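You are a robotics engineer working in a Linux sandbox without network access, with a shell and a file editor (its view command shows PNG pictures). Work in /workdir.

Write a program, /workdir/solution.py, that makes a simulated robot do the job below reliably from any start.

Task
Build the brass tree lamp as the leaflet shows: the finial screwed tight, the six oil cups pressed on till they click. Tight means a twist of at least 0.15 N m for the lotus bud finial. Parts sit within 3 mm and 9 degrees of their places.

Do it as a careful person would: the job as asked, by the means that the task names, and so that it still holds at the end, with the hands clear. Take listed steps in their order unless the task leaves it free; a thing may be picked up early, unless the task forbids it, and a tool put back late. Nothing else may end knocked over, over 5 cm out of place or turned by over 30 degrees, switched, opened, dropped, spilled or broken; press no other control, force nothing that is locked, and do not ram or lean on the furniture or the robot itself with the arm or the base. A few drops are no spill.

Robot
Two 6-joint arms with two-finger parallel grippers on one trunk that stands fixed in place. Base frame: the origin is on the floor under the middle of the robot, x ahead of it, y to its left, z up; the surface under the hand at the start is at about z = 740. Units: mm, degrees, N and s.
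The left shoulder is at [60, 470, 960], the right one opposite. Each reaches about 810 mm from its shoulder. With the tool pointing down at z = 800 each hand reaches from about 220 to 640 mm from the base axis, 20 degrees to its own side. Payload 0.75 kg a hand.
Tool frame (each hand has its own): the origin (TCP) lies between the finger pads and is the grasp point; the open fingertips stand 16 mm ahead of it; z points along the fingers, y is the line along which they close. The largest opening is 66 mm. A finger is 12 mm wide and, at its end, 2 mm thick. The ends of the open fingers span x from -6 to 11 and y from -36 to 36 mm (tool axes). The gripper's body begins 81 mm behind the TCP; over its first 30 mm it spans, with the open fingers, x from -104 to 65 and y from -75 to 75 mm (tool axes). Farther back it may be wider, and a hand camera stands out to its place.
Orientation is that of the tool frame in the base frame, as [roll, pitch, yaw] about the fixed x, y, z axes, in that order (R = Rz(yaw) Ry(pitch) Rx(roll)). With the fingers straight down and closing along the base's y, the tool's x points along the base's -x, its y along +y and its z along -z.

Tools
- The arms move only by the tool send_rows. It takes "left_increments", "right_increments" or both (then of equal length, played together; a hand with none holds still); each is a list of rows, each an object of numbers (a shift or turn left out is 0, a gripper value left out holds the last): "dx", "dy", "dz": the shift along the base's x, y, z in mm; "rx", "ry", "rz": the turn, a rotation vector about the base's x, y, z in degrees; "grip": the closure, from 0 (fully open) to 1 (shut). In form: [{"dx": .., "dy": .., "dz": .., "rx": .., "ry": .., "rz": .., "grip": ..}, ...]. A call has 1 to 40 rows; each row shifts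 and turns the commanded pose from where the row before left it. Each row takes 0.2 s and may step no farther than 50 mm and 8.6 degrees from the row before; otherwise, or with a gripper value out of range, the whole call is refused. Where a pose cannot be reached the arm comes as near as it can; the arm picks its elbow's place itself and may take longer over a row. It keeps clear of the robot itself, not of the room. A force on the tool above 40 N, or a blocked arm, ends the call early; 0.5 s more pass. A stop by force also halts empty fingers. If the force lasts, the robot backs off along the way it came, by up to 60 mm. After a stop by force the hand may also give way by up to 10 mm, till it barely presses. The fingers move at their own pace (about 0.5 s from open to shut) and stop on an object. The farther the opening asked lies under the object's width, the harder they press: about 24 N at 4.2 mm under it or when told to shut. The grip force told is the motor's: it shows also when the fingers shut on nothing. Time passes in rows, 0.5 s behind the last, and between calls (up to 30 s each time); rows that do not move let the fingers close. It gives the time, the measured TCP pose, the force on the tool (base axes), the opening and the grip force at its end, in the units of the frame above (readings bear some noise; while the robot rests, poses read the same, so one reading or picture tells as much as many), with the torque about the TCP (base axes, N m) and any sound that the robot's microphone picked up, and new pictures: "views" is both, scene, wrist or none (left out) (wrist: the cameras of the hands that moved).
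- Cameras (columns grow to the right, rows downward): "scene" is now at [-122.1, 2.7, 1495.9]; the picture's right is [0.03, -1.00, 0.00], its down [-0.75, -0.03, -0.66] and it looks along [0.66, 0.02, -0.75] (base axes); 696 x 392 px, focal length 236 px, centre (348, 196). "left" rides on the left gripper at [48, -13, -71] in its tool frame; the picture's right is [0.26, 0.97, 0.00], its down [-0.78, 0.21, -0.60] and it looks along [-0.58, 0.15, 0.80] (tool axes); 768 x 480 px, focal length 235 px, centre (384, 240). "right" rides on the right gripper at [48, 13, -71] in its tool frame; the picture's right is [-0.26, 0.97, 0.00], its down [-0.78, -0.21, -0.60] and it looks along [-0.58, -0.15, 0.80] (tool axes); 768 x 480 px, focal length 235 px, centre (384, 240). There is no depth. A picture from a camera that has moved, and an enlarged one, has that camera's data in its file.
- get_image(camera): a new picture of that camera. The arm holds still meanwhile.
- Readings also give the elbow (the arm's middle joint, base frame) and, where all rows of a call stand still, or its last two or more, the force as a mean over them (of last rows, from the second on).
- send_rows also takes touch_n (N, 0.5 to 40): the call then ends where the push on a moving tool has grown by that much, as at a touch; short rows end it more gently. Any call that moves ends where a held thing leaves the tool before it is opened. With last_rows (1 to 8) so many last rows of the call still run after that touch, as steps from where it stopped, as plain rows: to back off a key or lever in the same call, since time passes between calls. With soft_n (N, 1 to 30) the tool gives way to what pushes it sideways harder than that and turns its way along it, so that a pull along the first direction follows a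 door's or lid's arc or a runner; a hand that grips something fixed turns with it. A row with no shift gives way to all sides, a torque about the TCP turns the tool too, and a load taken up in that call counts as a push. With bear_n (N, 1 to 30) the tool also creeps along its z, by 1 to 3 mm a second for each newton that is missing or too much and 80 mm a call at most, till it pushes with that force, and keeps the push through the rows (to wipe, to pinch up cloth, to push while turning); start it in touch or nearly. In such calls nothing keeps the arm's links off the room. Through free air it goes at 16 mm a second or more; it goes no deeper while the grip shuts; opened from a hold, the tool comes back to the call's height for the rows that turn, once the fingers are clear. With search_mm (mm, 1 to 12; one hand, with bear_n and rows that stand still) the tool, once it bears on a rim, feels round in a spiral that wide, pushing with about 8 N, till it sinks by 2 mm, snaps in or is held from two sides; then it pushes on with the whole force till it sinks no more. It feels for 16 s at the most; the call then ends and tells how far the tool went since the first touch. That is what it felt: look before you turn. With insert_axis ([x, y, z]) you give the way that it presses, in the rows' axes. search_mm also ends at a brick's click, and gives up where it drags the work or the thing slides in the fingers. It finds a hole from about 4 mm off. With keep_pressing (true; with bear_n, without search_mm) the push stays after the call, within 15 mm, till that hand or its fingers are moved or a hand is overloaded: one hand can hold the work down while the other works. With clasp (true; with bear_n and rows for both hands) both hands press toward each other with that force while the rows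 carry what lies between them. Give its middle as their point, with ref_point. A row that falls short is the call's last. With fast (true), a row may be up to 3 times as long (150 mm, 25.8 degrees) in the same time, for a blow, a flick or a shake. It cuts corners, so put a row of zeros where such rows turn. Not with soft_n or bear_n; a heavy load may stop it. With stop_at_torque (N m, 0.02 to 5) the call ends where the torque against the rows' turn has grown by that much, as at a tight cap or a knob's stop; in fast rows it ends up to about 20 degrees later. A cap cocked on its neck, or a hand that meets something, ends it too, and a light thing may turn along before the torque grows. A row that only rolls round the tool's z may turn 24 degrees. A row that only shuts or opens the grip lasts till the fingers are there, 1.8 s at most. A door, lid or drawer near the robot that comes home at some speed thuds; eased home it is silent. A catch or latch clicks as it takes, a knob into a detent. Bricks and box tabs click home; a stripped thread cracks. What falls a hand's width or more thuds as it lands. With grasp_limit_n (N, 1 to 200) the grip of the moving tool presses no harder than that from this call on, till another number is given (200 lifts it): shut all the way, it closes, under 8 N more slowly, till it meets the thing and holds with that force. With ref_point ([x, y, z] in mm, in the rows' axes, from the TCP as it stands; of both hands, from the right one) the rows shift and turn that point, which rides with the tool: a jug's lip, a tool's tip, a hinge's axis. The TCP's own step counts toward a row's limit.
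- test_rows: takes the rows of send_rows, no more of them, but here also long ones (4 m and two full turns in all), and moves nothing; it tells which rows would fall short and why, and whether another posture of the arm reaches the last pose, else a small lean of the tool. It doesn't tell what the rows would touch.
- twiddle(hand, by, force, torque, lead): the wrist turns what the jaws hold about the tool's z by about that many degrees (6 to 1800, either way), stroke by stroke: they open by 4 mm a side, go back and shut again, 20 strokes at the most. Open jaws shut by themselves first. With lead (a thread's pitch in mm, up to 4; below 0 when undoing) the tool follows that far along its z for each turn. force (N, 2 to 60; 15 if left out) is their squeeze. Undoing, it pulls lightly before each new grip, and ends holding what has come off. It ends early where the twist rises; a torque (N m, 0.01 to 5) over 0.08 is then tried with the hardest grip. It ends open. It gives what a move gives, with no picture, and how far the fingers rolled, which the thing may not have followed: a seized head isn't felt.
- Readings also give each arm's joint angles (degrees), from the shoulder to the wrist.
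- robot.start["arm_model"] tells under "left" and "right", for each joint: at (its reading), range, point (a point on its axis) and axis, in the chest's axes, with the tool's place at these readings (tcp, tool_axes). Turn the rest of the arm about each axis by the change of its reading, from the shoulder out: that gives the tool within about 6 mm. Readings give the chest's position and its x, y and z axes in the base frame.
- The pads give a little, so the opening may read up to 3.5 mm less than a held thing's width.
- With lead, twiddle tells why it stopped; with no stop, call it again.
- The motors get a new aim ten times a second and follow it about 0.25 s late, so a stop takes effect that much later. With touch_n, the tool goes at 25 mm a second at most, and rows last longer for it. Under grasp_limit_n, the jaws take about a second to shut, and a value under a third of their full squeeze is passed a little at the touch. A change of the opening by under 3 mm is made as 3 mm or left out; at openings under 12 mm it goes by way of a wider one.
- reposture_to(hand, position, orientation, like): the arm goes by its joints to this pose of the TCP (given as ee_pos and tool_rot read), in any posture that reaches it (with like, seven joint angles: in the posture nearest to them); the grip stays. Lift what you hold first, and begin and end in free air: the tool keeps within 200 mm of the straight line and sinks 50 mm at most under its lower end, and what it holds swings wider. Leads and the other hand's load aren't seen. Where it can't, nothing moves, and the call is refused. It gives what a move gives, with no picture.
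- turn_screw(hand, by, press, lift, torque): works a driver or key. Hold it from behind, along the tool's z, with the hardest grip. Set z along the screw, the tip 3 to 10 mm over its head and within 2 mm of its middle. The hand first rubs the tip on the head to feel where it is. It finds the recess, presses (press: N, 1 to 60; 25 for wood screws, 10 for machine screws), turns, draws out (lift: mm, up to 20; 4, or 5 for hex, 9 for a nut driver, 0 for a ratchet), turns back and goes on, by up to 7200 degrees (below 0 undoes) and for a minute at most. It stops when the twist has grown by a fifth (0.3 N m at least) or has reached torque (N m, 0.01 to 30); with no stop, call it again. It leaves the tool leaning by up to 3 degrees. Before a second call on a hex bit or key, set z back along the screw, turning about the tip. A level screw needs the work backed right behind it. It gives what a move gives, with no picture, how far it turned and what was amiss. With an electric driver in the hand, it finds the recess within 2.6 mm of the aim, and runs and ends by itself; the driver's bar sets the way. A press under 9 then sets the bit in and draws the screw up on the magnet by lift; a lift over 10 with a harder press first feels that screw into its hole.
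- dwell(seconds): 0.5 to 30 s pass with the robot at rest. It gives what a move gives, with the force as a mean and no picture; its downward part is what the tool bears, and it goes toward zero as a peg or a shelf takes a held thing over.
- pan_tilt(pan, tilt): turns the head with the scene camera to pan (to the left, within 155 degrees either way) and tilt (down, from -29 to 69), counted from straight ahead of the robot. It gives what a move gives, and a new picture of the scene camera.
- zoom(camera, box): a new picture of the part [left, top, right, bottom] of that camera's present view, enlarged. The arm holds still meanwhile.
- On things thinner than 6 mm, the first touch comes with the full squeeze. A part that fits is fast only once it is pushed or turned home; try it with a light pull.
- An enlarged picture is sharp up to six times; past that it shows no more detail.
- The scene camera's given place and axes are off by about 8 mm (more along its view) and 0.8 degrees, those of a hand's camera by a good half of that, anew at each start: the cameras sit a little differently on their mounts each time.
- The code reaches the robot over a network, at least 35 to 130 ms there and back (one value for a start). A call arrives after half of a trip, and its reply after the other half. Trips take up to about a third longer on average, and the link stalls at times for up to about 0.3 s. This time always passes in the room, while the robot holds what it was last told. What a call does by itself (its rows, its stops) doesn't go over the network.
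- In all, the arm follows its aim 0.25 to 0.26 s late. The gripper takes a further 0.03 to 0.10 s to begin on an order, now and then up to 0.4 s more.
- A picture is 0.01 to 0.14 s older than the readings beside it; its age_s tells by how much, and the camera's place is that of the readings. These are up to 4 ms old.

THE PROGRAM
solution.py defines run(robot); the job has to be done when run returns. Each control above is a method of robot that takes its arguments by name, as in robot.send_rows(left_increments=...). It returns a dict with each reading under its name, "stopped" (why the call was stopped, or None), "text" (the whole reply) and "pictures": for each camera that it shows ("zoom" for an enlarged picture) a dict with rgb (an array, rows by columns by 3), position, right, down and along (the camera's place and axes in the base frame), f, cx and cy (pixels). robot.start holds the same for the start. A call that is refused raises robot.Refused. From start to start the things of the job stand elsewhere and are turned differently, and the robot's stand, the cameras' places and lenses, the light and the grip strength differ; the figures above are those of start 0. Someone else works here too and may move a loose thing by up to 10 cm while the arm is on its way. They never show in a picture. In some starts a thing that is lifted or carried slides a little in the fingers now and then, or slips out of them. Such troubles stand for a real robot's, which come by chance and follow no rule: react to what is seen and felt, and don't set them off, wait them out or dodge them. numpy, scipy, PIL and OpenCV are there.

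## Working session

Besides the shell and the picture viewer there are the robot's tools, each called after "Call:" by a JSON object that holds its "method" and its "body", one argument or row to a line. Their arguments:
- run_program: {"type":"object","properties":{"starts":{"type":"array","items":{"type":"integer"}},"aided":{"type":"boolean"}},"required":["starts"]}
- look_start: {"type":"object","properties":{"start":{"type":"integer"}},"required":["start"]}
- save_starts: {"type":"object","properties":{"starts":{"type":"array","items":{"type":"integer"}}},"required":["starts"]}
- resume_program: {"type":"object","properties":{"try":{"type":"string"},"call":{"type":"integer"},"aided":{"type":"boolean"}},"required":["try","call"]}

Start 0 reads:
time_s: 0.0
left_ee_pos: [370.4, 194.4, 1027.4]
left_tool_rot: [179.4, -0.5, 180.0]
left_force: [-0.6, 0.6, -0.2]
left_ft_torque: [0.05, 0.01, 0.03]
left_gripper_width: 66.0
left_gripper_force: 0.0
left_joint angles: [41.6, 11.5, 0.0, 81.4, -0.1, 87.9, 41.5]
left_elbow: [148.0, 391.9, 1242.0]
right_ee_pos: [335.0, -114.2, 1037.3]
right_tool_rot: [-179.4, -0.5, -180.0]
right_force: [0.0, 0.1, -0.8]
right_ft_torque: [-0.04, -0.02, 0.01]
right_gripper_width: 66.0
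right_gripper_force: 0.1
right_joint angles: [52.3, 18.7, 0.0, 69.0, 0.0, 93.1, 52.2]
right_elbow: [153.0, -349.0, 1225.2]
chest position: [0.0, -0.0, 959.9]
chest axes: [[1.0, 0.0004, 0.0], [-0.0004, 1.0, 0.0], [0.0, 0.0, 1.0]]
head pan, tilt: [1.9, 48.8]
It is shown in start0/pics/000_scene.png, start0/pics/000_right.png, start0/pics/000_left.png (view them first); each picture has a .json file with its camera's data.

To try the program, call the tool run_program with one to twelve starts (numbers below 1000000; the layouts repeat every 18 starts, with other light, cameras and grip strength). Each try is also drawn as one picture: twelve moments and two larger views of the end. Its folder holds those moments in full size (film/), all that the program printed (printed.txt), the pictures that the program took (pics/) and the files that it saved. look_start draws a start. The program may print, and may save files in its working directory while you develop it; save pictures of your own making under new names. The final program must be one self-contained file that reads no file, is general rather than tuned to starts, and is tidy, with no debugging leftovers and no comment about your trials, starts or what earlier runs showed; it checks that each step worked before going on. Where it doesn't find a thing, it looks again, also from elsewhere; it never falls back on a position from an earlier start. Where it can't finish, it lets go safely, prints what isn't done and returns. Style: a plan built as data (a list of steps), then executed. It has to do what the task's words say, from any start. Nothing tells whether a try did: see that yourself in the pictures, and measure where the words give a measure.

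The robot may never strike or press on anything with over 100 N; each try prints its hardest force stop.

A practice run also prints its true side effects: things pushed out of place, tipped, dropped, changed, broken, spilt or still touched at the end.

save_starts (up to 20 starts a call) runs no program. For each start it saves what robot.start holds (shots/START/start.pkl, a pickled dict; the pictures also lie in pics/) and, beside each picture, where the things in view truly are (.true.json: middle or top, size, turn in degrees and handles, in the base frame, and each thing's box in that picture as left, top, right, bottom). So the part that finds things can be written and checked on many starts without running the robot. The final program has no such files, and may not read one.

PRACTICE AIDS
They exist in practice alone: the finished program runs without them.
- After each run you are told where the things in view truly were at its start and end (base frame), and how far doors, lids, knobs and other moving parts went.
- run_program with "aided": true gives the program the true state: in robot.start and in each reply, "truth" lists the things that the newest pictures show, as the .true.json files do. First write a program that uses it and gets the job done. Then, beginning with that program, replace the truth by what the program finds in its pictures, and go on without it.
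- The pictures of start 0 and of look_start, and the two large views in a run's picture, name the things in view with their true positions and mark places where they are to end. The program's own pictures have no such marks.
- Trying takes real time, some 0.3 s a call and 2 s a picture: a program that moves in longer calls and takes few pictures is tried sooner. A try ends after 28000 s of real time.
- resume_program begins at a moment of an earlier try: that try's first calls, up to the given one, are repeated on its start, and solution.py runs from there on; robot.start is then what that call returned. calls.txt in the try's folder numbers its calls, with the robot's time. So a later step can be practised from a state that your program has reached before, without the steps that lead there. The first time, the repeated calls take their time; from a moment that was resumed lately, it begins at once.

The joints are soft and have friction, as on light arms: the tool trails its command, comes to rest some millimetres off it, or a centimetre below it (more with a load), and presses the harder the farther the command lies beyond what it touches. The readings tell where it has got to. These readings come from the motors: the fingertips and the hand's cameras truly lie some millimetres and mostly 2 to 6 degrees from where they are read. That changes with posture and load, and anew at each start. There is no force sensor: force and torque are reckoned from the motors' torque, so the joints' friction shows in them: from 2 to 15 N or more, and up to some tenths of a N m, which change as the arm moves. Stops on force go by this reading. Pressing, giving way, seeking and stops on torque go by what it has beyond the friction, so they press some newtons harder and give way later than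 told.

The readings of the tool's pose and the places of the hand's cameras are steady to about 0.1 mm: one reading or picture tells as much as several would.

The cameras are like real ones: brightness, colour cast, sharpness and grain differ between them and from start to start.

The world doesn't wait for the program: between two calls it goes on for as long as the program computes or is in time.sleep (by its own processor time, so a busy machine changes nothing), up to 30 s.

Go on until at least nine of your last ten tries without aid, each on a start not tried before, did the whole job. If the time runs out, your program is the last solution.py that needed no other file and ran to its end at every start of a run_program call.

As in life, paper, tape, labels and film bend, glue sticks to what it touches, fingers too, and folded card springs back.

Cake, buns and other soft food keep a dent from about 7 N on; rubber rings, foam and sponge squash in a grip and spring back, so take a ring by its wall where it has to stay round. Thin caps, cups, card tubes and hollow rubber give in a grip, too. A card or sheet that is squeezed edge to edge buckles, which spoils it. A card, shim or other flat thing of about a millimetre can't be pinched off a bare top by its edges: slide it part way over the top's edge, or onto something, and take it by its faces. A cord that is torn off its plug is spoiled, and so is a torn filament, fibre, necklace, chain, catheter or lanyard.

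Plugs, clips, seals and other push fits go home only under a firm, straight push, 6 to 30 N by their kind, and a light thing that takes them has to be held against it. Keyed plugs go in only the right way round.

```bash
cd /workdir; ls -laR . | head -50; for f in start0/pics/*.json; do echo $f; cat $f; echo; done; nproc; free -g; python3 -V
```

```text
.:
total 16
drwxr-xr-x  4 agent agent 4096 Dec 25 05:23 .
drwxr-xr-x 22 root  root  4096 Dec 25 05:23 ..
drwxr-xr-x  2 agent agent 4096 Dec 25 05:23 pics
drwxr-xr-x  3 agent agent 4096 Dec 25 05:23 start0

./pics:
total 8
drwxr-xr-x 2 agent agent 4096 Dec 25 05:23 .
drwxr-xr-x 4 agent agent 4096 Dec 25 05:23 ..

./start0:
total 12
drwxr-xr-x 3 agent agent 4096 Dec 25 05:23 .
drwxr-xr-x 4 agent agent 4096 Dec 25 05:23 ..
drwxr-xr-x 2 agent agent 4096 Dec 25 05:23 pics

./start0/pics:
total 1240
drwxr-xr-x 2 agent agent   4096 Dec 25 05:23 .
drwxr-xr-x 3 agent agent   4096 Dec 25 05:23 ..
-rw-r--r-- 1 agent agent    195 Jan  1  1970 000_left.json
-rw-r--r-- 1 agent agent 441839 Jan  1  1970 000_left.png
-rw-r--r-- 1 agent agent    198 Jan  1  1970 000_right.json
-rw-r--r-- 1 agent agent 471163 Jan  1  1970 000_right.png
-rw-r--r-- 1 agent agent    194 Jan  1  1970 000_scene.json
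-rw-r--r-- 1 agent agent 329158 Jan  1  1970 000_scene.png
start0/pics/000_left.json
{"position": [323.7, 181.5, 1099.0], "right": [-0.2554, 0.9667, 0.0103], "down": [0.7808, 0.1999, 0.592], "along": [0.5702, 0.1592, -0.8059], "f": 235.1, "cx": 384.0, "cy": 240.0, "age_s": 0.027}
start0/pics/000_right.json
{"position": [288.0, -100.5, 1108.3], "right": [0.2556, 0.9667, -0.0139], "down": [0.7804, -0.1978, 0.5931], "along": [0.5706, -0.1625, -0.805], "f": 235.1, "cx": 384.0, "cy": 240.0, "age_s": 0.048}
start0/pics/000_scene.json
{"position": [-122.1, 2.7, 1495.9], "right": [0.0332, -0.9994, 0.0], "down": [-0.7519, -0.025, -0.6588], "along": [0.6584, 0.0219, -0.7523], "f": 235.5, "cx": 348.0, "cy": 196.0, "age_s": 0.033}
2
               total        used        free      shared  buff/cache   available
Mem:               3           0           3           0           0           3
Swap:              0           0           0
Python 3.13.15
```

View /workdir/start0/pics/000_scene.png

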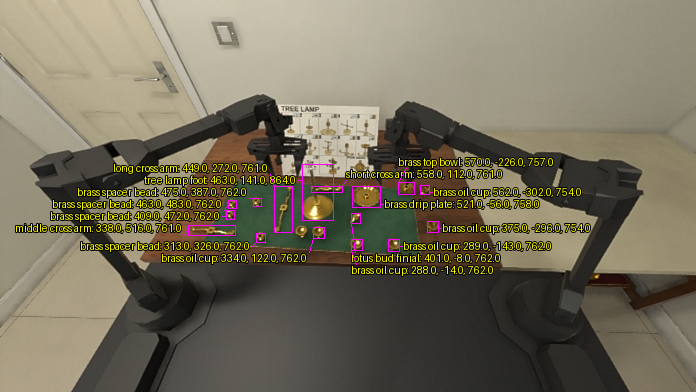

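View /workdir/start0/pics/000_right.png

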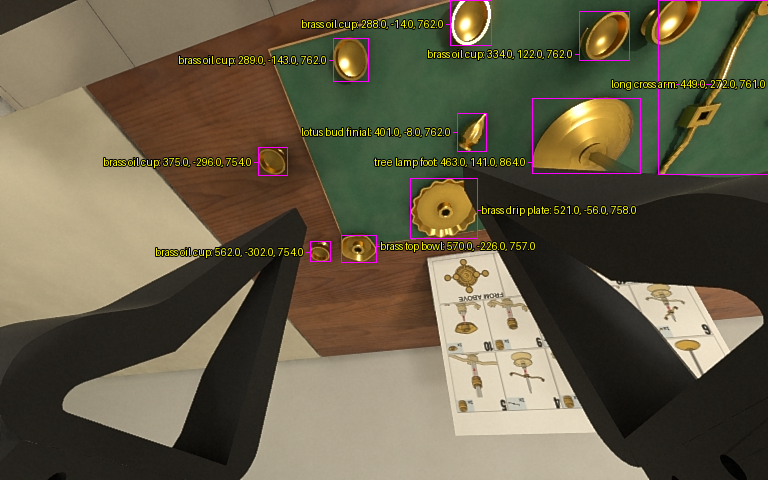

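View /workdir/start0/pics/000_left.png

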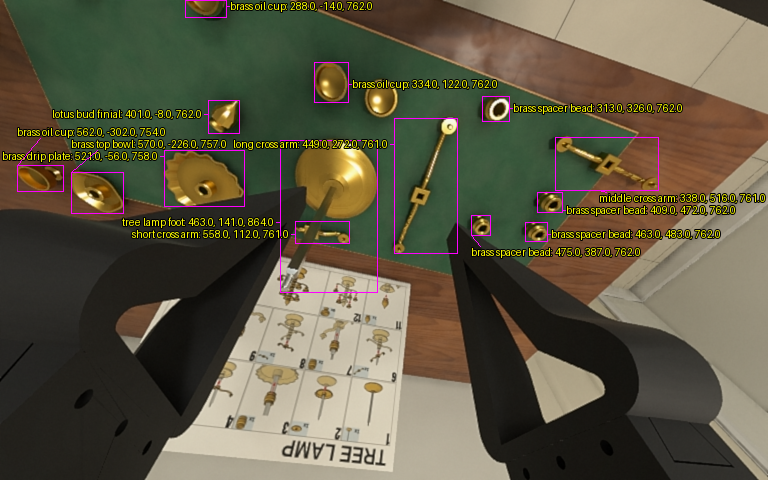

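Call:
{"method": "save_starts", "body": {
  "starts": [0,1,2,3,4,5,6,7,8,9,10,11,12,13,14,15,16,17]
}}

```text
shots/0: start.pkl, pics/000_scene.true.json, pics/000_right.true.json, pics/000_left.true.json
shots/1: start.pkl, pics/000_scene.true.json, pics/000_right.true.json, pics/000_left.true.json
shots/2: start.pkl, pics/000_scene.true.json, pics/000_right.true.json, pics/000_left.true.json
shots/3: start.pkl, pics/000_scene.true.json, pics/000_right.true.json, pics/000_left.true.json
shots/4: start.pkl, pics/000_scene.true.json, pics/000_right.true.json, pics/000_left.true.json
shots/5: start.pkl, pics/000_scene.true.json, pics/000_right.true.json, pics/000_left.true.json
shots/6: start.pkl, pics/000_scene.true.json, pics/000_right.true.json, pics/000_left.true.json
shots/7: start.pkl, pics/000_scene.true.json, pics/000_right.true.json, pics/000_left.true.json
shots/8: start.pkl, pics/000_scene.true.json, pics/000_right.true.json, pics/000_left.true.json
shots/9: start.pkl, pics/000_scene.true.json, pics/000_right.true.json, pics/000_left.true.json
shots/10: start.pkl, pics/000_scene.true.json, pics/000_right.true.json, pics/000_left.true.json
shots/11: start.pkl, pics/000_scene.true.json, pics/000_right.true.json, pics/000_left.true.json
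shots/12: start.pkl, pics/000_scene.true.json, pics/000_right.true.json, pics/000_left.true.json
shots/13: start.pkl, pics/000_scene.true.json, pics/000_right.true.json, pics/000_left.true.json
shots/14: start.pkl, pics/000_scene.true.json, pics/000_right.true.json, pics/000_left.true.json
shots/15: start.pkl, pics/000_scene.true.json, pics/000_right.true.json, pics/000_left.true.json
shots/16: start.pkl, pics/000_scene.true.json, pics/000_right.true.json, pics/000_left.true.json
shots/17: start.pkl, pics/000_scene.true.json, pics/000_right.true.json, pics/000_left.true.json
```

```bash
cd /workdir; ls -R shots/0; cat shots/0/pics/000_scene.true.json; echo; python3 -c "
import pickle,pprint
d=pickle.load(open('shots/0/start.pkl','rb'))
for k,v in d.items():
    if k=='pictures':
        for c,p in v.items(): print(c,{a:(b.shape if hasattr(b,'shape') else b) for a,b in p.items()})
    else: print(k, ':', v)
"; pip list 2>/dev/null
```

```text
shots/0:
pics
start.pkl

shots/0/pics:
000_left.json
000_left.png
000_left.true.json
000_right.json
000_right.png
000_right.true.json
000_scene.json
000_scene.png
000_scene.true.json
{"time_s": 0.0, "things": [{"name": "tree lamp foot", "centre": [463.0, 141.0, 864.0], "size": [126.0, 126.0, 230.0], "yaw": -93.0, "tilt": 0, "foot_top_z": [749.0, 979.0], "box": [302, 164, 333, 220]}, {"name": "brass drip plate", "centre": [521.0, -56.0, 758.0], "size": [112.0, 112.0, 18.0], "yaw": 78.0, "tilt": 0, "foot_top_z": [749.0, 767.0], "box": [352, 186, 380, 207]}, {"name": "brass spacer bead", "centre": [475.0, 387.0, 762.0], "size": [27.0, 27.0, 26.0], "yaw": -156.0, "tilt": 0, "foot_top_z": [749.0, 775.0], "box": [253, 198, 261, 206]}, {"name": "long cross arm", "centre": [449.0, 272.0, 761.0], "size": [227.0, 24.0, 25.0], "yaw": -3.0, "tilt":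 0, "foot_top_z": [749.0, 774.0], "box": [274, 186, 292, 232]}, {"name": "brass spacer bead", "centre": [463.0, 483.0, 762.0], "size": [27.0, 27.0, 26.0], "yaw": -156.0, "tilt": 0, "foot_top_z": [749.0, 775.0], "box": [228, 200, 236, 208]}, {"name": "middle cross arm", "centre": [338.0, 516.0, 761.0], "size": [179.0, 24.0, 25.0], "yaw": -96.0, "tilt": 0, "foot_top_z": [749.0, 774.0], "box": [188, 225, 235, 235]}, {"name": "brass spacer bead", "centre": [313.0, 326.0, 762.0], "size": [27.0, 27.0, 26.0], "yaw": 23.0, "tilt": 0, "foot_top_z": [749.0, 775.0], "box": [256, 233, 265, 242]}, {"name": "short cross arm", "centre": [558.0, 112.0, 761.0], "size": [131.0, 24.0, 25.0], "yaw": 92.0, "tilt": 0, "foot_top_z": [749.0, 774.0], "box": [311, 186, 342, 192]}, {"name": "brass spacer bead", "centre": [409.0, 472.0, 762.0], "size": [27.0, 27.0, 26.0], "yaw": 175.0, "tilt": 0, "foot_top_z": [749.0, 775.0], "box": [226, 210, 234, 219]}, {"name": "brass top bowl", "centre": [570.0, -226.0, 757.0], "size": [68.0, 68.0, 16.0], "yaw": 15.0, "tilt": 0, "foot_top_z": [749.0, 765.0], "box": [398, 182, 414, 194]}, {"name": "lotus bud finial", "centre": [401.0, -8.0, 762.0], "size": [27.0, 27.0, 46.0], "yaw": 142.0, "tilt": 90, "foot_top_z": [749.0, 776.0], "box": [351, 213, 360, 223]}, {"name": "brass oil cup", "centre": [375.0, -296.0, 754.0], "size": [38.0, 36.0, 27.0], "yaw": 161.0, "tilt": 0, "foot_top_z": [740.0, 767.0], "box": [427, 221, 438, 232]}, {"name": "brass oil cup", "centre": [334.0, 122.0, 762.0], "size": [38.0, 36.0, 27.0], "yaw": 103.0, "tilt": 0, "foot_top_z": [749.0, 776.0], "box": [313, 227, 324, 238]}, {"name": "brass oil cup", "centre": [289.0, -143.0, 762.0], "size": [38.0, 36.0, 27.0], "yaw": 63.0, "tilt": 0, "foot_top_z": [749.0, 776.0], "box": [388, 239, 399, 251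]}, {"name": "brass oil cup", "centre": [288.0, -14.0, 762.0], "size": [38.0, 36.0, 27.0], "yaw": -164.0, "tilt": 0, "foot_top_z": [749.0, 776.0], "box": [351, 239, 362, 250]}, {"name": "brass oil cup", "centre": [562.0, -302.0, 754.0], "size": [38.0, 36.0, 27.0], "yaw": -87.0, "tilt": 0, "foot_top_z": [740.0, 767.0], "box": [420, 185, 429, 194]}]}
stopped : None
text : time_s: 0.0
left_ee_pos: [370.4, 194.4, 1027.4]
left_tool_rot: [179.4, -0.5, 180.0]
left_force: [-0.6, 0.6, -0.2]
left_ft_torque: [0.05, 0.01, 0.03]
left_gripper_width: 66.0
left_gripper_force: 0.0
left_joint angles: [41.6, 11.5, 0.0, 81.4, -0.1, 87.9, 41.5]
left_elbow: [148.0, 391.9, 1242.0]
right_ee_pos: [335.0, -114.2, 1037.3]
right_tool_rot: [-179.4, -0.5, -180.0]
right_force: [0.0, 0.1, -0.8]
right_ft_torque: [-0.04, -0.02, 0.01]
right_gripper_width: 66.0
right_gripper_force: 0.1
right_joint angles: [52.3, 18.7, 0.0, 69.0, 0.0, 93.1, 52.2]
right_elbow: [153.0, -349.0, 1225.2]
chest position: [0.0, -0.0, 959.9]
chest axes: [[1.0, 0.0004, 0.0], [-0.0004, 1.0, 0.0], [0.0, 0.0, 1.0]]
head pan, tilt: [1.9, 48.8]
time_s : 0.0
left_ee_pos : [370.4, 194.4, 1027.4]
left_tool_rot : [179.4, -0.5, 180.0]
left_force : [-0.6, 0.6, -0.2]
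left_ft_torque : [0.05, 0.01, 0.03]
left_gripper_width : 66.0
left_gripper_force : 0.0
left_joint angles : [41.6, 11.5, 0.0, 81.4, -0.1, 87.9, 41.5]
left_elbow : [148.0, 391.9, 1242.0]
right_ee_pos : [335.0, -114.2, 1037.3]
right_tool_rot : [-179.4, -0.5, -180.0]
right_force : [0.0, 0.1, -0.8]
right_ft_torque : [-0.04, -0.02, 0.01]
right_gripper_width : 66.0
right_gripper_force : 0.1
right_joint angles : [52.3, 18.7, 0.0, 69.0, 0.0, 93.1, 52.2]
right_elbow : [153.0, -349.0, 1225.2]
chest position : [0.0, -0.0, 959.9]
chest axes : [[1.0, 0.0004, 0.0], [-0.0004, 1.0, 0.0], [0.0, 0.0, 1.0]]
head pan, tilt : [1.9, 48.8]
scene {'position': (3,), 'right': (3,), 'down': (3,), 'along': (3,), 'f': 235.5, 'cx': 348.0, 'cy': 196.0, 'age_s': 0.033, 'rgb': (392, 696, 3)}
right {'position': (3,), 'right': (3,), 'down': (3,), 'along': (3,), 'f': 235.1, 'cx': 384.0, 'cy': 240.0, 'age_s': 0.048, 'rgb': (480, 768, 3)}
left {'position': (3,), 'right': (3,), 'down': (3,), 'along': (3,), 'f': 235.1, 'cx': 384.0, 'cy': 240.0, 'age_s': 0.027, 'rgb': (480, 768, 3)}
arm_model : {'left': {'at': [41.62, 11.5, 0.0, 81.36, -0.07, 87.92, 41.51], 'range': [[-175.0, 175.0], [-104.0, 70.0], [0.0, 0.0], [2.0, 178.0], [-175.0, 175.0], [-105.0, 126.0], [-175.0, 175.0]], 'point': [[60.0, 470.0, -48.1], [60.0, 470.0, 0.0], [60.0, 470.0, 0.0], [148.3, 391.5, 282.1], [297.7, 258.8, 272.1], [372.3, 192.5, 267.2], [371.3, 193.5, 162.4]], 'axis': [[0.0, 0.0, -1.0], [0.6642, 0.7475, 0.0], [0.0, 0.0, 0.0], [0.6642, 0.7475, 0.0], [-0.7466, 0.6634, 0.0498], [0.6643, 0.7475, 0.0012], [0.0093, -0.0099, 0.9999]], 'slides': [False, False, False, False, False, False, False], 'tcp': [370.5, 194.5, 67.4], 'tool_axes': [[-1.0, 0.0012, 0.0086], [0.0013, 1.0, 0.0099], [-0.0085, 0.0099, -0.9999]]}, 'right': {'at': [52.27, 18.68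, 0.0, 69.03, 0.03, 93.09, 52.23], 'range': [[-175.0, 175.0], [-104.0, 70.0], [0.0, 0.0], [2.0, 178.0], [-175.0, 175.0], [-105.0, 126.0], [-175.0, 175.0]], 'point': [[60.0, -470.0, -48.0], [60.0, -470.0, 0.0], [60.0, -470.0, 0.0], [153.3, -349.4, 265.1], [275.6, -191.4, 273.1], [336.8, -112.3, 277.1], [335.8, -113.5, 172.4]], 'axis': [[0.0, 0.0, 1.0], [-0.7909, 0.612, 0.0], [0.0, 0.0, 0.0], [-0.7909, 0.612, 0.0], [0.6115, 0.7902, 0.04], [-0.7909, 0.612, 0.0005], [-0.009, -0.0107, -0.9999]], 'slides': [False, False, False, False, False, False, False], 'tcp': [335.0, -114.5, 77.4], 'tool_axes': [[-1.0, 0.0002, 0.0082], [0.0001, 0.9999, -0.0107], [-0.0082, -0.0107, -0.9999]]}}
```

```bash
cd /workdir; python3 -c "
from PIL import Image
W=Image.new('RGB',(1800,1680))
for i in range(18):
    im=Image.open(f'shots/{i}/pics/000_scene.png').crop((150,80,550,290)).resize((600,280),Image.LANCZOS)
    W.paste(im,((i%3)*600,(i//3)*280))
W.save('m.png')
"
```

```text
(no output)
```

View /workdir/m.png

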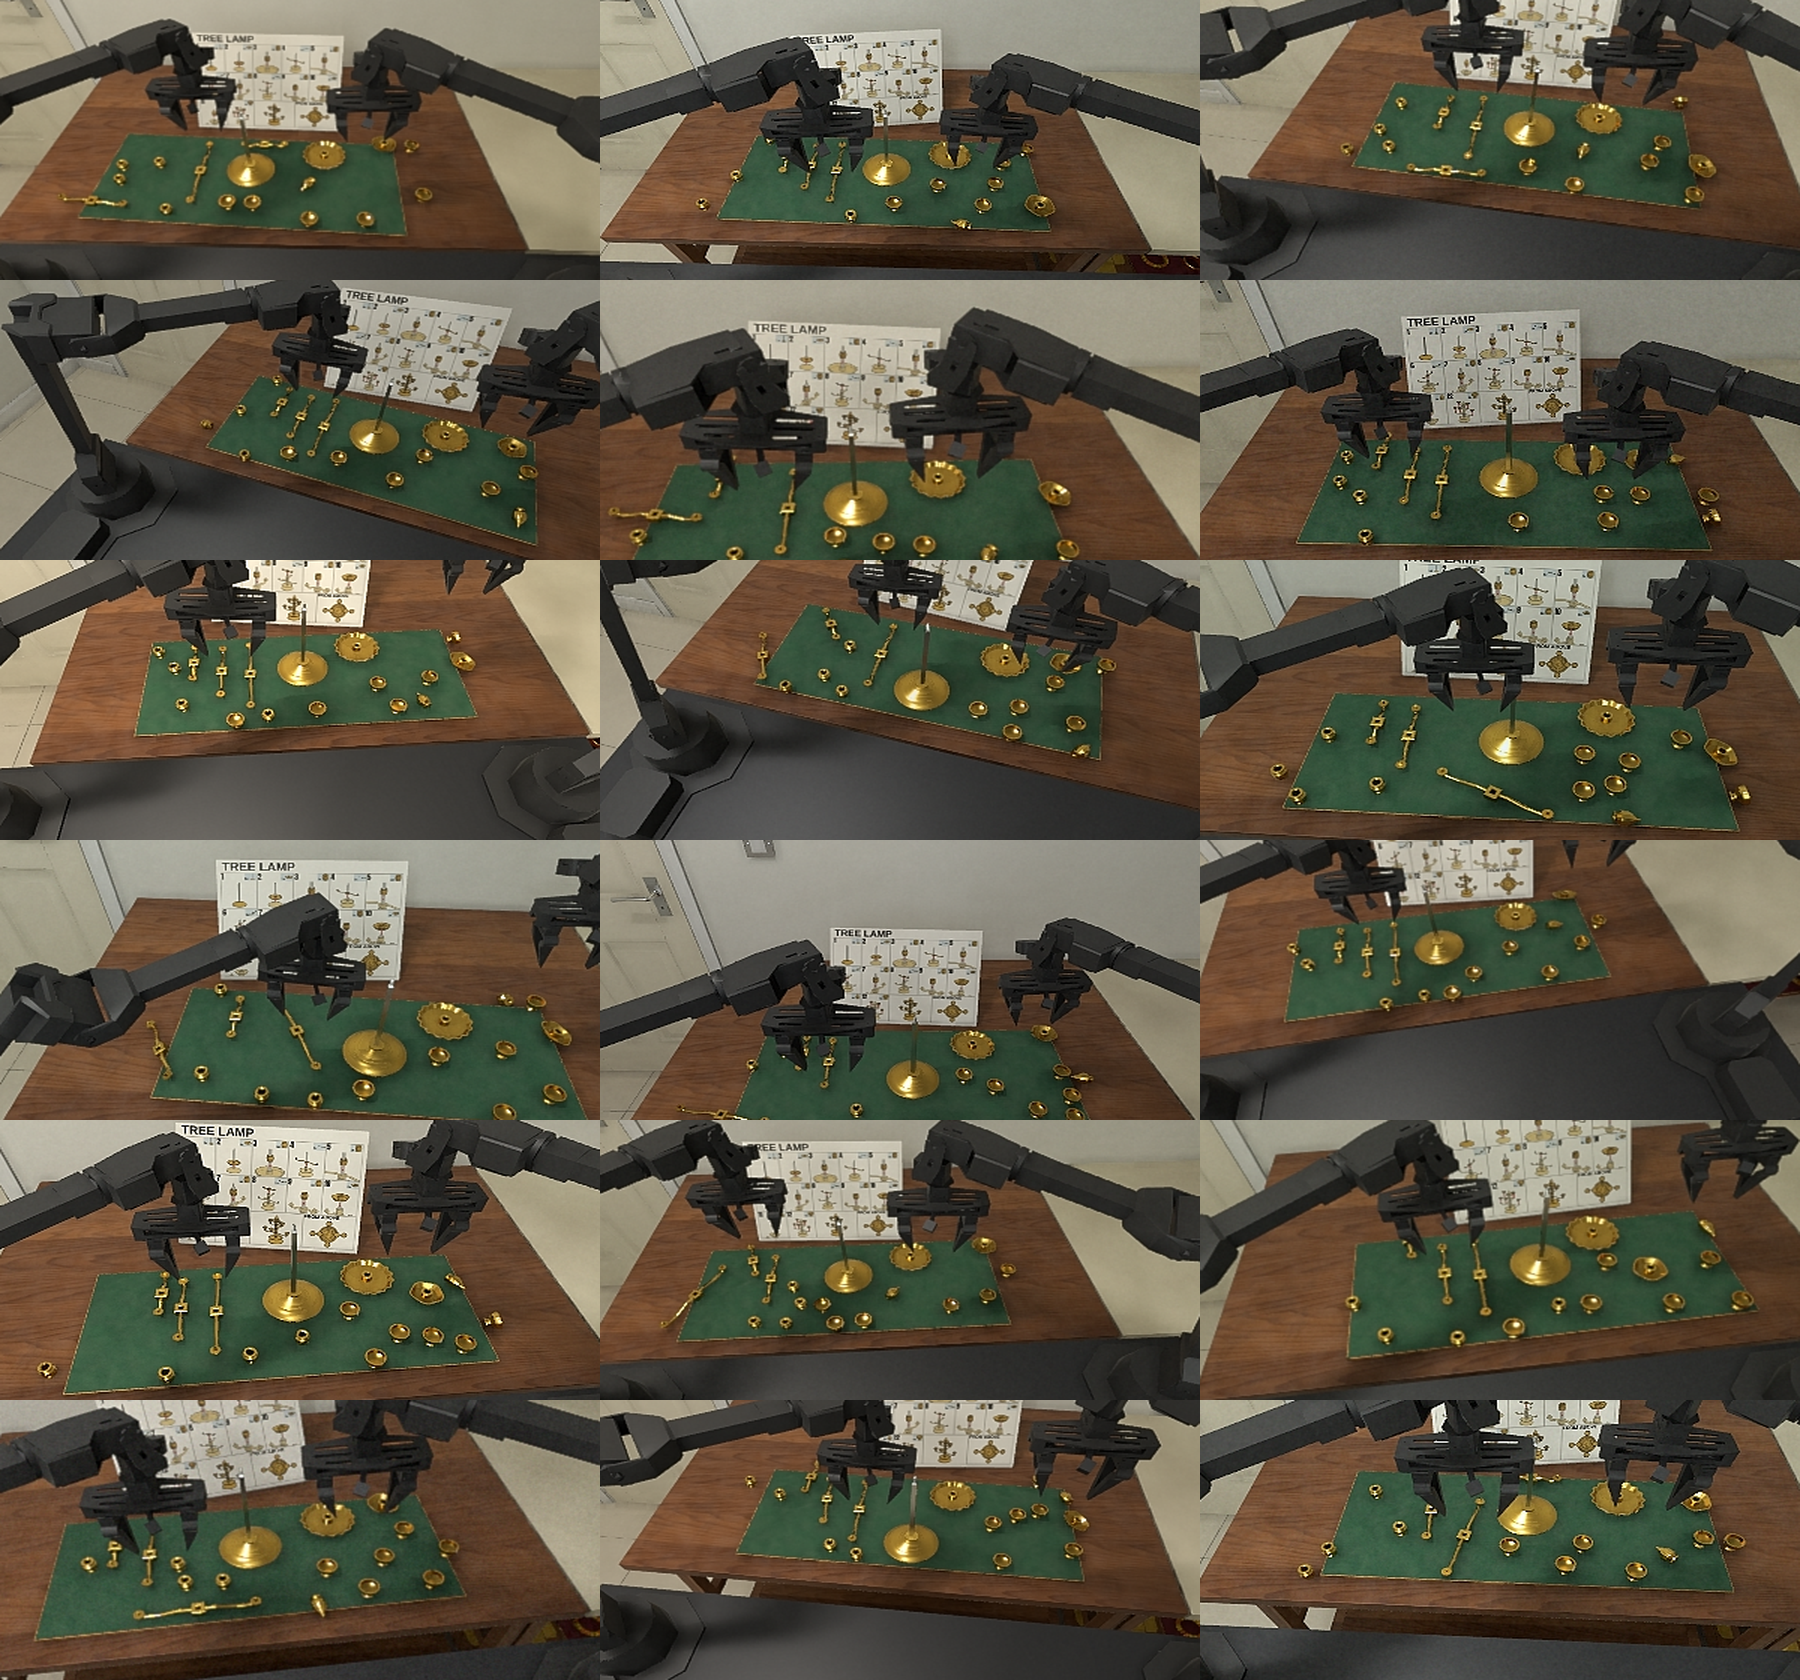

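```bash
cd /workdir; python3 -c "
import json,pickle
for i in range(18):
    T={}
    for c in ['scene','left','right']:
        for t in json.load(open(f'shots/{i}/pics/000_{c}.true.json'))['things']:
            T[(t['name'],tuple(t['centre']))]=t
    d=pickle.load(open(f'shots/{i}/start.pkl','rb'))
    print('---',i,len(T),d['chest position'],d['head pan, tilt'],d['scene']['position'],d['scene']['f'],d['left']['f'],d['left_ee_pos'],d['right_ee_pos'])
    s=''
    for k in sorted(T):
        t=T[k]; n=t['name'].replace('brass ','').replace(' cross arm','').replace('lotus bud ','').replace('spacer ','').replace('oil ','').replace('tree lamp ','')
        s+=f\"{n}{[int(x) for x in t['centre']]} y{int(t['yaw'])}\"+(f\" T{t['tilt']}\" if t['tilt'] else '')+'; '
    print(s.replace(', ',','))
"
```

```text
Traceback (most recent call last):
  File "<string>", line 9, in <module>
    print('---',i,len(T),d['chest position'],d['head pan, tilt'],d['scene']['position'],d['scene']['f'],d['left']['f'],d['left_ee_pos'],d['right_ee_pos'])
                                                                 ~^^^^^^^^^
KeyError: 'scene'
```

Call:
{"method": "look_start", "body": {
  "start": 5
}}

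```text
time_s: 0.0
left_ee_pos: [374.2, 187.2, 1004.1]
left_tool_rot: [179.6, -0.4, -180.0]
left_force: [0.2, 0.1, 0.8]
left_ft_torque: [0.02, -0.01, -0.04]
left_gripper_width: 66.0
left_gripper_force: 0.0
left_joint angles: [42.0, 13.3, 0.0, 83.3, 0.0, 84.1, 41.9]
left_elbow: [154.0, 385.1, 1238.1]
right_ee_pos: [323.9, -143.2, 1014.6]
right_tool_rot: [-179.7, -0.3, -179.9]
right_force: [1.0, -0.6, -0.3]
right_ft_torque: [0.01, -0.01, 0.0]
right_gripper_width: 66.0
right_gripper_force: 0.2
right_joint angles: [51.0, 12.4, 0.0, 82.6, 0.1, 85.5, 50.8]
right_elbow: [136.8, -375.0, 1239.8]
chest position: [-0.2, -0.0, 960.0]
chest axes: [[1.0, 0.0, 0.0], [0.0, 1.0, 0.0], [0.0, 0.0, 1.0]]
head pan, tilt: [1.4, 43.6]
pictures: runs/002_start5/pics/000_scene.png, runs/002_start5/pics/000_right.png, runs/002_start5/pics/000_left.png
```

```bash
cd /workdir; python3 -c "
import json,pickle
for i in range(18):
    T={}
    for c in ['scene','left','right']:
        for t in json.load(open(f'shots/{i}/pics/000_{c}.true.json'))['things']:
            T[(t['name'],tuple(t['centre']))]=t
    d=pickle.load(open(f'shots/{i}/start.pkl','rb'))
    P=d['pictures']
    print('---',i,len(T),d['head pan, tilt'],P['scene']['position'],P['scene']['f'],P['left']['f'],d['left_ee_pos'],d['right_ee_pos'])
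    s=''
    for k in sorted(T):
        t=T[k]; n=t['name'].replace('brass ','').replace(' cross arm','').replace('lotus bud ','').replace('spacer ','').replace('oil ','').replace('tree lamp ','')
        s+=f\"{n}{[int(x) for x in t['centre']]}\"+(f\"y{int(t['yaw'])}\" if n in('long','middle','short','foot','finial') or t['tilt'] else '')+(f\" T{t['tilt']}\" if t['tilt'] else '')+'; '
    print(s.replace(', ',','))
"; python3 -c "
import cv2,scipy,numpy,PIL;print(cv2.__version__,scipy.__version__,numpy.__version__,PIL.__version__)
import importlib
for m in ['torch','sklearn','numba','matplotlib','mujoco','skimage']:
    try: importlib.import_module(m); print(m,'yes')
    except Exception as e: print(m,'no')
"; which gcc g++ cc clang
```

```text
--- 0 16 [1.9, 48.8] [-122.1    2.7 1495.9] 235.5 235.1 [370.4, 194.4, 1027.4] [335.0, -114.2, 1037.3]
drip plate[521,-56,758]; cup[288,-14,762]; cup[289,-143,762]; cup[334,122,762]; cup[375,-296,754]; cup[562,-302,754]; bead[313,326,762]; bead[409,472,762]; bead[463,483,762]; bead[475,387,762]; top bowl[570,-226,757]; long[449,272,761]y-3; finial[401,-8,762]y142 T90; middle[338,516,761]y-96; short[558,112,761]y92; foot[463,141,864]y-93; 
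--- 1 16 [1.5, 46.6] [-119.9    2.3 1499.1] 244.3 235.1 [264.1, 120.4, 1071.6] [328.4, -133.1, 1018.2]
drip plate[574,-129,758]; cup[383,19,762]; cup[448,-88,762]; cup[456,-232,762]; cup[533,-263,762]; cup[592,-338,762]; bead[345,118,762]; bead[377,479,753]; bead[470,424,762]; bead[622,380,762]; top bowl[393,-331,757]; long[500,173,761]y-1; finial[328,-134,762]y69 T90; middle[517,242,761]y-1; short[553,311,761]y-1; foot[518,42,864]y-91; 
--- 2 16 [9.0, 54.0] [-128.7   12.4 1488.4] 251.9 235.1 [336.1, 110.2, 1040.7] [329.8, -128.5, 1051.3]
drip plate[540,-155,758]; cup[302,-100,762]; cup[315,-352,762]; cup[399,-265,762]; cup[466,-300,762]; cup[635,-368,755]y-76 T68; bead[337,432,753]; bead[355,333,762]; bead[406,372,762]; bead[510,351,762]; top bowl[417,-390,754]y-8 T14; long[460,145,761]y0; finial[411,-116,762]y167 T90; middle[305,185,761]y-87; short[497,235,761]y175; foot[480,15,864]y-90; 
--- 3 16 [19.7, 53.2] [-131.5   27.1 1489.5] 237.4 235.1 [319.4, 154.2, 1036.8] [314.7, -162.6, 1054.5]
drip plate[516,-144,758]; cup[316,211,762]; cup[320,-46,762]; cup[342,92,762]; cup[368,-253,762]; cup[418,-100,762]; bead[277,310,762]; bead[349,454,752]y-5 T90; bead[423,388,762]; bead[579,345,762]; top bowl[530,-305,757]; long[442,158,761]y-1; finial[311,-316,762]y174 T90; middle[459,228,761]y-1; short[495,297,761]y-1; foot[460,28,864]y-91; 
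--- 4 16 [-2.7, 42.9] [-116.6   -4.2 1504.8] 313.0 235.1 [266.8, 114.9, 1070.8] [270.5, -104.4, 1084.2]
drip plate[537,-147,758]; cup[300,41,762]; cup[331,-354,762]; cup[360,-28,762]; cup[377,59,762]; cup[631,-313,755]y84 T68; bead[277,406,753]; bead[296,193,762]; bead[346,232,762]; bead[394,413,762]; top bowl[488,-383,753]y15 T13; long[459,154,761]y0; finial[326,-210,762]y136 T90; middle[450,402,761]y82; short[556,298,761]y175; foot[478,24,864]y-90; 
--- 5 16 [1.4, 43.6] [-117.1    2.2 1503.7] 300.9 235.1 [374.2, 187.2, 1004.1] [323.9, -143.2, 1014.6]
drip plate[590,-155,758]; cup[389,-17,762]; cup[416,-393,755]y0 T68; cup[466,-262,762]; cup[468,-189,762]; cup[473,-402,754]; bead[349,269,762]; bead[454,306,762]; bead[497,360,762]; bead[579,367,762]; top bowl[584,-285,757]; long[510,145,761]y0; finial[584,-368,762]y-72 T90; middle[525,215,761]y0; short[605,294,761]y179; foot[529,3,864]y-111; 
--- 6 16 [-4.5, 57.6] [-132.4   -5.8 1483.5] 250.1 235.1 [284.2, 57.5, 1043.0] [419.8, -359.6, 1054.2]
drip plate[542,-215,758]; cup[304,92,762]; cup[323,-276,762]; cup[325,-92,762]; cup[397,-242,762]; cup[409,-370,762]; bead[318,20,762]; bead[362,216,762]; bead[487,246,762]; bead[549,292,762]; top bowl[473,-476,753]y-3 T13; long[457,60,761]y0; finial[344,-339,762]y4 T90; middle[471,130,761]y0; short[506,200,761]y0; foot[478,-70,864]y-90; 
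--- 7 16 [16.7, 58.9] [-136.8   21.1 1481.8] 253.5 235.1 [379.3, 175.1, 974.2] [340.5, -94.0, 973.4]
drip plate[522,-52,758]; cup[296,-96,762]; cup[357,-220,762]; cup[370,-101,762]; cup[467,-169,762]; cup[556,-280,762]; bead[289,412,762]; bead[311,284,762]; bead[349,342,762]; bead[459,318,762]; top bowl[549,-192,757]; long[456,237,761]y0; finial[297,-242,762]y-57 T90; middle[375,515,756]y-152 T5; short[528,397,761]y-145; foot[376,115,864]y108; 
--- 8 16 [3.2, 48.2] [-121.5    4.7 1496.7] 322.6 235.1 [347.7, 67.6, 1006.4] [311.2, -168.4, 1063.5]
drip plate[549,-177,758]; cup[341,-118,762]; cup[358,-393,755]y169 T68; cup[358,-173,762]; cup[417,-205,762]; cup[487,-312,762]; bead[301,376,762]; bead[335,244,762]; bead[361,434,753]; bead[457,369,762]; top bowl[465,-386,755]y-179 T17; long[332,39,761]y-114; finial[291,-188,762]y-90 T90; middle[467,213,761]y0; short[502,283,761]y0; foot[473,13,864]y-90; 
--- 9 16 [4.0, 46.2] [-119.6    6.2 1499.8] 305.4 235.1 [353.9, 8.6, 972.0] [416.5, -366.8, 1054.9]
drip plate[528,-279,758]; cup[284,-336,762]; cup[323,-97,762]; cup[333,-437,762]; cup[414,-246,762]; cup[589,-483,762]; bead[297,-11,762]; bead[305,85,762]; bead[347,202,762]; bead[592,208,762]; top bowl[506,-505,755]y-69 T19; long[474,31,761]y-157; finial[616,-425,752]y15 T120; middle[410,300,757]y27 T27; short[510,162,761]y-2; foot[431,-126,864]y81; 
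--- 10 16 [-0.2, 38.0] [-1.1240e+02 -3.0000e-01  1.5129e+03] 256.7 235.1 [272.8, 98.5, 1063.8] [418.8, -262.6, 1026.9]
drip plate[590,-205,758]; cup[365,-310,762]; cup[404,-397,762]; cup[434,-232,762]; cup[470,-165,762]; cup[480,-400,762]; bead[369,83,762]; bead[512,352,762]; bead[563,287,762]; bead[634,280,762]; top bowl[636,-408,757]; long[363,378,756]y77 T4; finial[471,-449,753]y81 T90; middle[525,165,761]y0; short[560,235,761]y0; foot[473,-44,864]y149; 
--- 11 16 [-9.8, 60.1] [-136.3  -12.2 1480.3] 237.7 235.1 [395.0, 137.4, 973.0] [389.3, -280.0, 1063.7]
drip plate[546,-186,758]; cup[294,17,762]; cup[317,-222,762]; cup[405,-329,762]; cup[420,-145,762]; cup[485,-402,754]; bead[293,170,762]; bead[302,81,762]; bead[454,359,762]; bead[517,399,762]; top bowl[614,-345,756]y140 T21; long[460,145,761]y0; finial[488,-281,762]y-80 T90; middle[475,215,761]y0; short[510,285,761]y0; foot[468,33,864]y-6; 
--- 12 16 [-5.7, 47.6] [-121.2   -8.6 1497.7] 309.2 235.1 [347.3, 66.4, 1006.7] [349.3, -230.6, 1041.9]
drip plate[537,-236,758]; cup[304,-203,762]; cup[324,-376,762]; cup[361,-261,762]; cup[386,-458,755]y162 T68; cup[429,-178,762]; bead[303,167,762]; bead[335,20,762]; bead[337,380,753]; bead[371,-79,762]; top bowl[475,-350,757]; long[455,84,761]y0; finial[498,-420,762]y-147 T90; middle[470,154,761]y0; short[518,196,761]y-1; foot[484,-72,864]y94; 
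--- 13 16 [-2.9, 52.1] [-125.7   -4.1 1491. ] 236.8 235.1 [354.0, 223.9, 1049.7] [278.6, -80.8, 1065.5]
drip plate[523,-81,758]; cup[295,49,762]; cup[330,-162,762]; cup[349,148,762]; cup[356,-258,762]; cup[452,-336,754]; bead[300,229,762]; bead[308,303,762]; bead[361,202,762]; bead[420,227,762]; top bowl[557,-295,757]; long[408,468,761]y155; finial[386,-27,762]y-41 T90; middle[456,289,761]y0; short[529,348,761]y16; foot[462,89,864]y-90; 
--- 14 16 [-7.5, 51.0] [-125.   -10.8 1492.7] 305.4 235.1 [353.2, 25.7, 994.2] [370.9, -390.7, 1034.2]
drip plate[558,-290,758]; cup[302,-78,762]; cup[314,-515,762]; cup[325,-385,762]; cup[343,-231,762]; cup[454,-292,762]; bead[295,25,762]; bead[318,155,762]; bead[351,-171,762]; bead[407,219,762]; top bowl[429,-378,757]; long[457,-30,761]y1; finial[531,-544,762]y-169 T90; middle[470,40,761]y1; short[588,114,761]y-172; foot[479,-160,864]y-89; 
--- 15 16 [-7.4, 50.4] [-124.4  -10.7 1493.4] 324.1 235.1 [333.7, 119.3, 997.1] [317.2, -156.2, 1059.2]
drip plate[588,-168,758]; cup[369,-208,762]; cup[432,-140,762]; cup[447,-255,762]; cup[456,-388,762]; cup[523,-316,762]; bead[425,59,762]; bead[430,129,762]; bead[483,144,762]; bead[503,315,762]; top bowl[626,-299,757]; long[364,105,761]y-88; finial[339,-112,762]y-171 T90; middle[520,201,761]y0; short[555,271,761]y0; foot[527,1,864]y-90; 
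--- 16 16 [6.2, 55.9] [-130.4    8.3 1485.9] 261.7 235.1 [337.8, 104.6, 996.3] [300.5, -188.0, 1081.1]
drip plate[588,-57,758]; cup[416,-328,762]; cup[484,-152,762]; cup[521,-212,762]; cup[544,-266,762]; cup[674,-282,754]; bead[355,151,762]; bead[377,215,762]; bead[539,378,762]; bead[590,475,753]; top bowl[529,-355,756]y-67 T20; long[507,170,761]y0; finial[611,-338,762]y34 T90; middle[537,257,761]y-174; short[620,316,761]y-4; foot[414,34,864]y-100; 
--- 17 16 [2.2, 54.1] [-127.9    3.  1488.4] 305.7 235.1 [284.4, 55.7, 1058.8] [311.9, -168.6, 1054.3]
drip plate[589,-230,758]; cup[368,-239,762]; cup[377,-108,762]; cup[421,-1,762]; cup[436,-144,762]; cup[463,-383,762]; bead[343,380,753]; bead[397,348,762]; bead[463,221,762]; bead[574,292,762]; top bowl[589,-396,757]; long[453,90,761]y167; finial[424,-305,762]y42 T90; middle[525,165,761]y0; short[644,-44,761]y-92; foot[530,-35,864]y-90; 
4.12.0 1.16.1 2.3.5 12.3.0
torch no
sklearn no
numba no
matplotlib no
mujoco yes
skimage nowhich: no gcc in (/usr/local/sbin:/usr/local/bin:/usr/sbin:/usr/bin:/sbin:/bin)
which: no g++ in (/usr/local/sbin:/usr/local/bin:/usr/sbin:/usr/bin:/sbin:/bin)
which: no cc in (/usr/local/sbin:/usr/local/bin:/usr/sbin:/usr/bin:/sbin:/bin)
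which: no clang in (/usr/local/sbin:/usr/local/bin:/usr/sbin:/usr/bin:/sbin:/bin)
```

View /workdir/runs/002_start5/pics/000_scene.png

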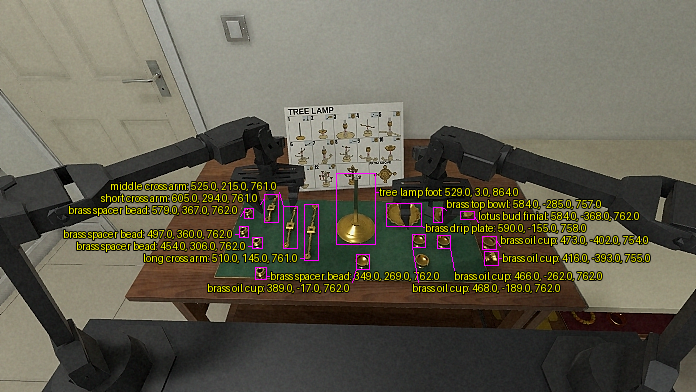

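```bash
cd /workdir; cat > solution.py <<'E'
import numpy as np, pickle, time
from PIL import Image
def run(robot):
    t=time.time()
    r=robot.send_rows(left_increments=[dict(dy=40,dz=10,dx=-10)]*6,right_increments=[dict(dy=-40,dz=10,dx=-10)]*6,views='both')
    print(r['text']); print(time.time()-t)
    for box in [[280,95,410,195],[280,100,350,150],[340,100,410,150],[280,140,350,195],[340,140,410,195],[200,180,330,290],[310,160,400,280],[380,180,510,290]]:
        t=time.time()
        r=robot.zoom(camera='scene',box=box)
        p=r['pictures']['zoom']
        print(box,p['rgb'].shape,p['f'],p['cx'],p['cy'],p['along'],time.time()-t)
    print(r['text']); print(r.keys())
E
```

```text
(no output)
```

Call:
{"method": "run_program", "body": {
  "starts": [5],
  "aided": true
}}

```text
start 5: the program ran to its end; ended at 2 s after 9 calls; force stops 0; side effects: none; picture: runs/003_start5/film.png
truly, at the start (base frame, mm): tree lamp foot middle [529.0, 3.0, 864.0], turned -111.0 degrees; brass drip plate middle [590.0, -155.0, 758.0], turned -90.0 degrees; brass spacer bead middle [579.0, 367.0, 762.0], turned 76.0 degrees; long cross arm middle [510.0, 145.0, 761.0], turned 0.0 degrees; brass spacer bead middle [454.0, 306.0, 762.0], turned -139.0 degrees; middle cross arm middle [525.0, 215.0, 761.0], turned 0.0 degrees; brass spacer bead middle [497.0, 360.0, 762.0], turned -101.0 degrees; short cross arm middle [605.0, 294.0, 761.0], turned 179.0 degrees; brass spacer bead middle [349.0, 269.0, 762.0], turned 77.0 degrees; brass top bowl middle [584.0, -285.0, 757.0], turned 18.0 degrees; lotus bud finial middle [584.0, -368.0, 762.0], turned -72.0 degrees; brass oil cup middle [416.0, -393.0, 755.0], turned 0.0 degrees; brass oil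 cup middle [466.0, -262.0, 762.0], turned 42.0 degrees; brass oil cup middle [473.0, -402.0, 754.0], turned -101.0 degrees; brass oil cup middle [468.0, -189.0, 762.0], turned -30.0 degrees; brass oil cup middle [389.0, -17.0, 762.0], turned -154.0 degrees
truly, at the end (base frame, mm): tree lamp foot middle [529.0, 3.0, 864.0], turned -111.0 degrees; brass drip plate middle [590.0, -155.0, 758.0], turned -90.0 degrees; brass spacer bead middle [579.0, 367.0, 762.0], turned 76.0 degrees; long cross arm middle [510.0, 145.0, 761.0], turned 0.0 degrees; brass spacer bead middle [454.0, 306.0, 762.0], turned -139.0 degrees; middle cross arm middle [525.0, 215.0, 761.0], turned 0.0 degrees; brass spacer bead middle [497.0, 360.0, 762.0], turned -101.0 degrees; short cross arm middle [605.0, 294.0, 761.0], turned 179.0 degrees; brass spacer bead middle [349.0, 269.0, 762.0], turned 77.0 degrees; brass top bowl middle [584.0, -285.0, 757.0], turned 18.0 degrees; lotus bud finial middle [584.0, -368.0, 762.0], turned -72.0 degrees; brass oil cup middle [416.0, -393.0, 755.0], turned 0.0 degrees; brass oil cup middle [466.0, -262.0, 762.0], turned 42.0 degrees; brass oil cup middle [473.0, -402.0, 754.0], turned -101.0 degrees; brass oil cup middle [468.0, -189.0, 762.0], turned -30.0 degrees; brass oil cup middle [389.0, -17.0, 762.0], turned -154.0 degrees
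time_s: 1.8
left_ee_pos: [319.7, 424.3, 1066.6]
left_tool_rot: [-179.8, -0.4, 179.9]
left_force: [2.7, -0.5, 0.6]
left_ft_torque: [-0.03, -0.06, 0.03]
left_gripper_width: 66.0
left_gripper_force: 0.1
left_joint angles: [9.7, -17.8, 0.0, 107.3, 0.3, 90.9, 9.6]
left_elbow: [26.0, 476.1, 1264.0]
right_ee_pos: [265.5, -381.1, 1076.0]
right_tool_rot: [179.8, -0.1, -179.8]
right_force: [1.8, 0.6, 1.6]
right_ft_torque: [0.04, -0.1, -0.01]
right_gripper_width: 66.0
right_gripper_force: 0.1
right_joint angles: [23.1, -25.5, 0.0, 111.8, 0.2, 93.7, 22.9]
right_elbow: [-9.1, -499.9, 1256.1]
left joints allow a turn about the tool's z of: [180.0, -160.0]
right joints allow a turn about the tool's z of: [150.0, -190.0]
chest position: [-0.2, -0.0, 960.0]
chest axes: [[1.0, 0.0, 0.0], [0.0, 1.0, 0.0], [0.0, 0.0, 1.0]]
head pan, tilt: [1.4, 43.6]
2.6219887733459473
[280, 95, 410, 195] (392, 696, 3) 1179.4 359.8 395.9 [ 0.7234  0.0177 -0.6902] 0.48125219345092773
[280, 100, 350, 150] (392, 696, 3) 2358.7 606.7 752.6 [ 0.7234  0.0177 -0.6902] 0.4615004062652588
[340, 100, 410, 150] (392, 696, 3) 2358.7 136.3 752.6 [ 0.7234  0.0177 -0.6902] 0.4276242256164551
[280, 140, 350, 195] (392, 696, 3) 2144.3 583.2 399.1 [ 0.7234  0.0177 -0.6902] 0.4779384136199951
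[340, 140, 410, 195] (392, 696, 3) 2144.3 155.6 399.1 [ 0.7234  0.0177 -0.6902] 0.5001368522644043
[200, 180, 330, 290] (392, 696, 3) 1072.2 643.8 57.0 [ 0.7234  0.0177 -0.6902] 0.4850003719329834
[310, 160, 400, 280] (392, 696, 3) 982.8 325.1 117.6 [ 0.7234  0.0177 -0.6902] 0.48382091522216797
[380, 180, 510, 290] (392, 696, 3) 1072.2 2.3 57.0 [ 0.7234  0.0177 -0.6902] 0.5601687431335449
3.56 times; it has an f, cx and cy of its own
dict_keys(['stopped', 'text', '3.56 times; it has an f, cx and cy of its own', 'truth', 'pictures'])
```

```bash
cd /workdir; ls -R runs/003_start5; cat runs/003_start5/calls.txt
```

```text
runs/003_start5:
calls.txt
film
film.png
pics
printed.txt
solution.py

runs/003_start5/film:
00_0s.png
01_0s.png
02_0s.png
03_2s.png
04_2s.png
05_2s.png
06_2s.png
07_2s.png
08_2s.png
09_2s.png
10_2s.png
11_2s.png

runs/003_start5/pics:
000_left.json
000_left.png
000_right.json
000_right.png
000_scene.json
000_scene.png
001_left.json
001_left.png
001_right.json
001_right.png
001_scene.json
001_scene.png
002_zoom.json
002_zoom.png
003_zoom.json
003_zoom.png
004_zoom.json
004_zoom.png
005_zoom.json
005_zoom.png
006_zoom.json
006_zoom.png
007_zoom.json
007_zoom.png
008_zoom.json
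008_zoom.png
009_zoom.json
009_zoom.png
1 1.8 s send_rows
2 1.9 s zoom
3 1.9 s zoom
4 2.0 s zoom
5 2.0 s zoom
6 2.1 s zoom
7 2.1 s zoom
8 2.2 s zoom
9 2.2 s zoom
```

```bash
cd /workdir; cat > mont.py <<'E'
import sys
from PIL import Image, ImageDraw
def mont(files,out='m.png',cols=2,scale=1.0,crop=None):
    ims=[Image.open(f).convert('RGB') for f in files]
    if crop: ims=[i.crop(crop) for i in ims]
    ims=[i.resize((int(i.width*scale),int(i.height*scale)),Image.LANCZOS) for i in ims]
    w=max(i.width for i in ims);h=max(i.height for i in ims)
    rows=(len(ims)+cols-1)//cols
    W=Image.new('RGB',(w*cols,h*rows))
    for k,i in enumerate(ims):
        ImageDraw.Draw(i).text((3,3),'/'.join(files[k].split('/')[-3:]).replace('/pics',''),fill=(255,0,255))
        W.paste(i,((k%cols)*w,(k//cols)*h))
    W.save(out)
if __name__=='__main__':
    a=sys.argv[1:];kw={}
    while a[0].startswith('-'):
        k=a.pop(0);v=a.pop(0)
        if k=='-c':kw['cols']=int(v)
        if k=='-s':kw['scale']=float(v)
        if k=='-o':kw['out']=v
        if k=='-b':kw['crop']=eval(v)
    mont(a,**kw)
E
python3 mont.py -s 1.3 runs/003_start5/pics/00[3-6]_zoom.png;python3 mont.py -o m2.png -s 1.3 runs/003_start5/pics/00[2789]_zoom.png
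```

```text
(no output)
```

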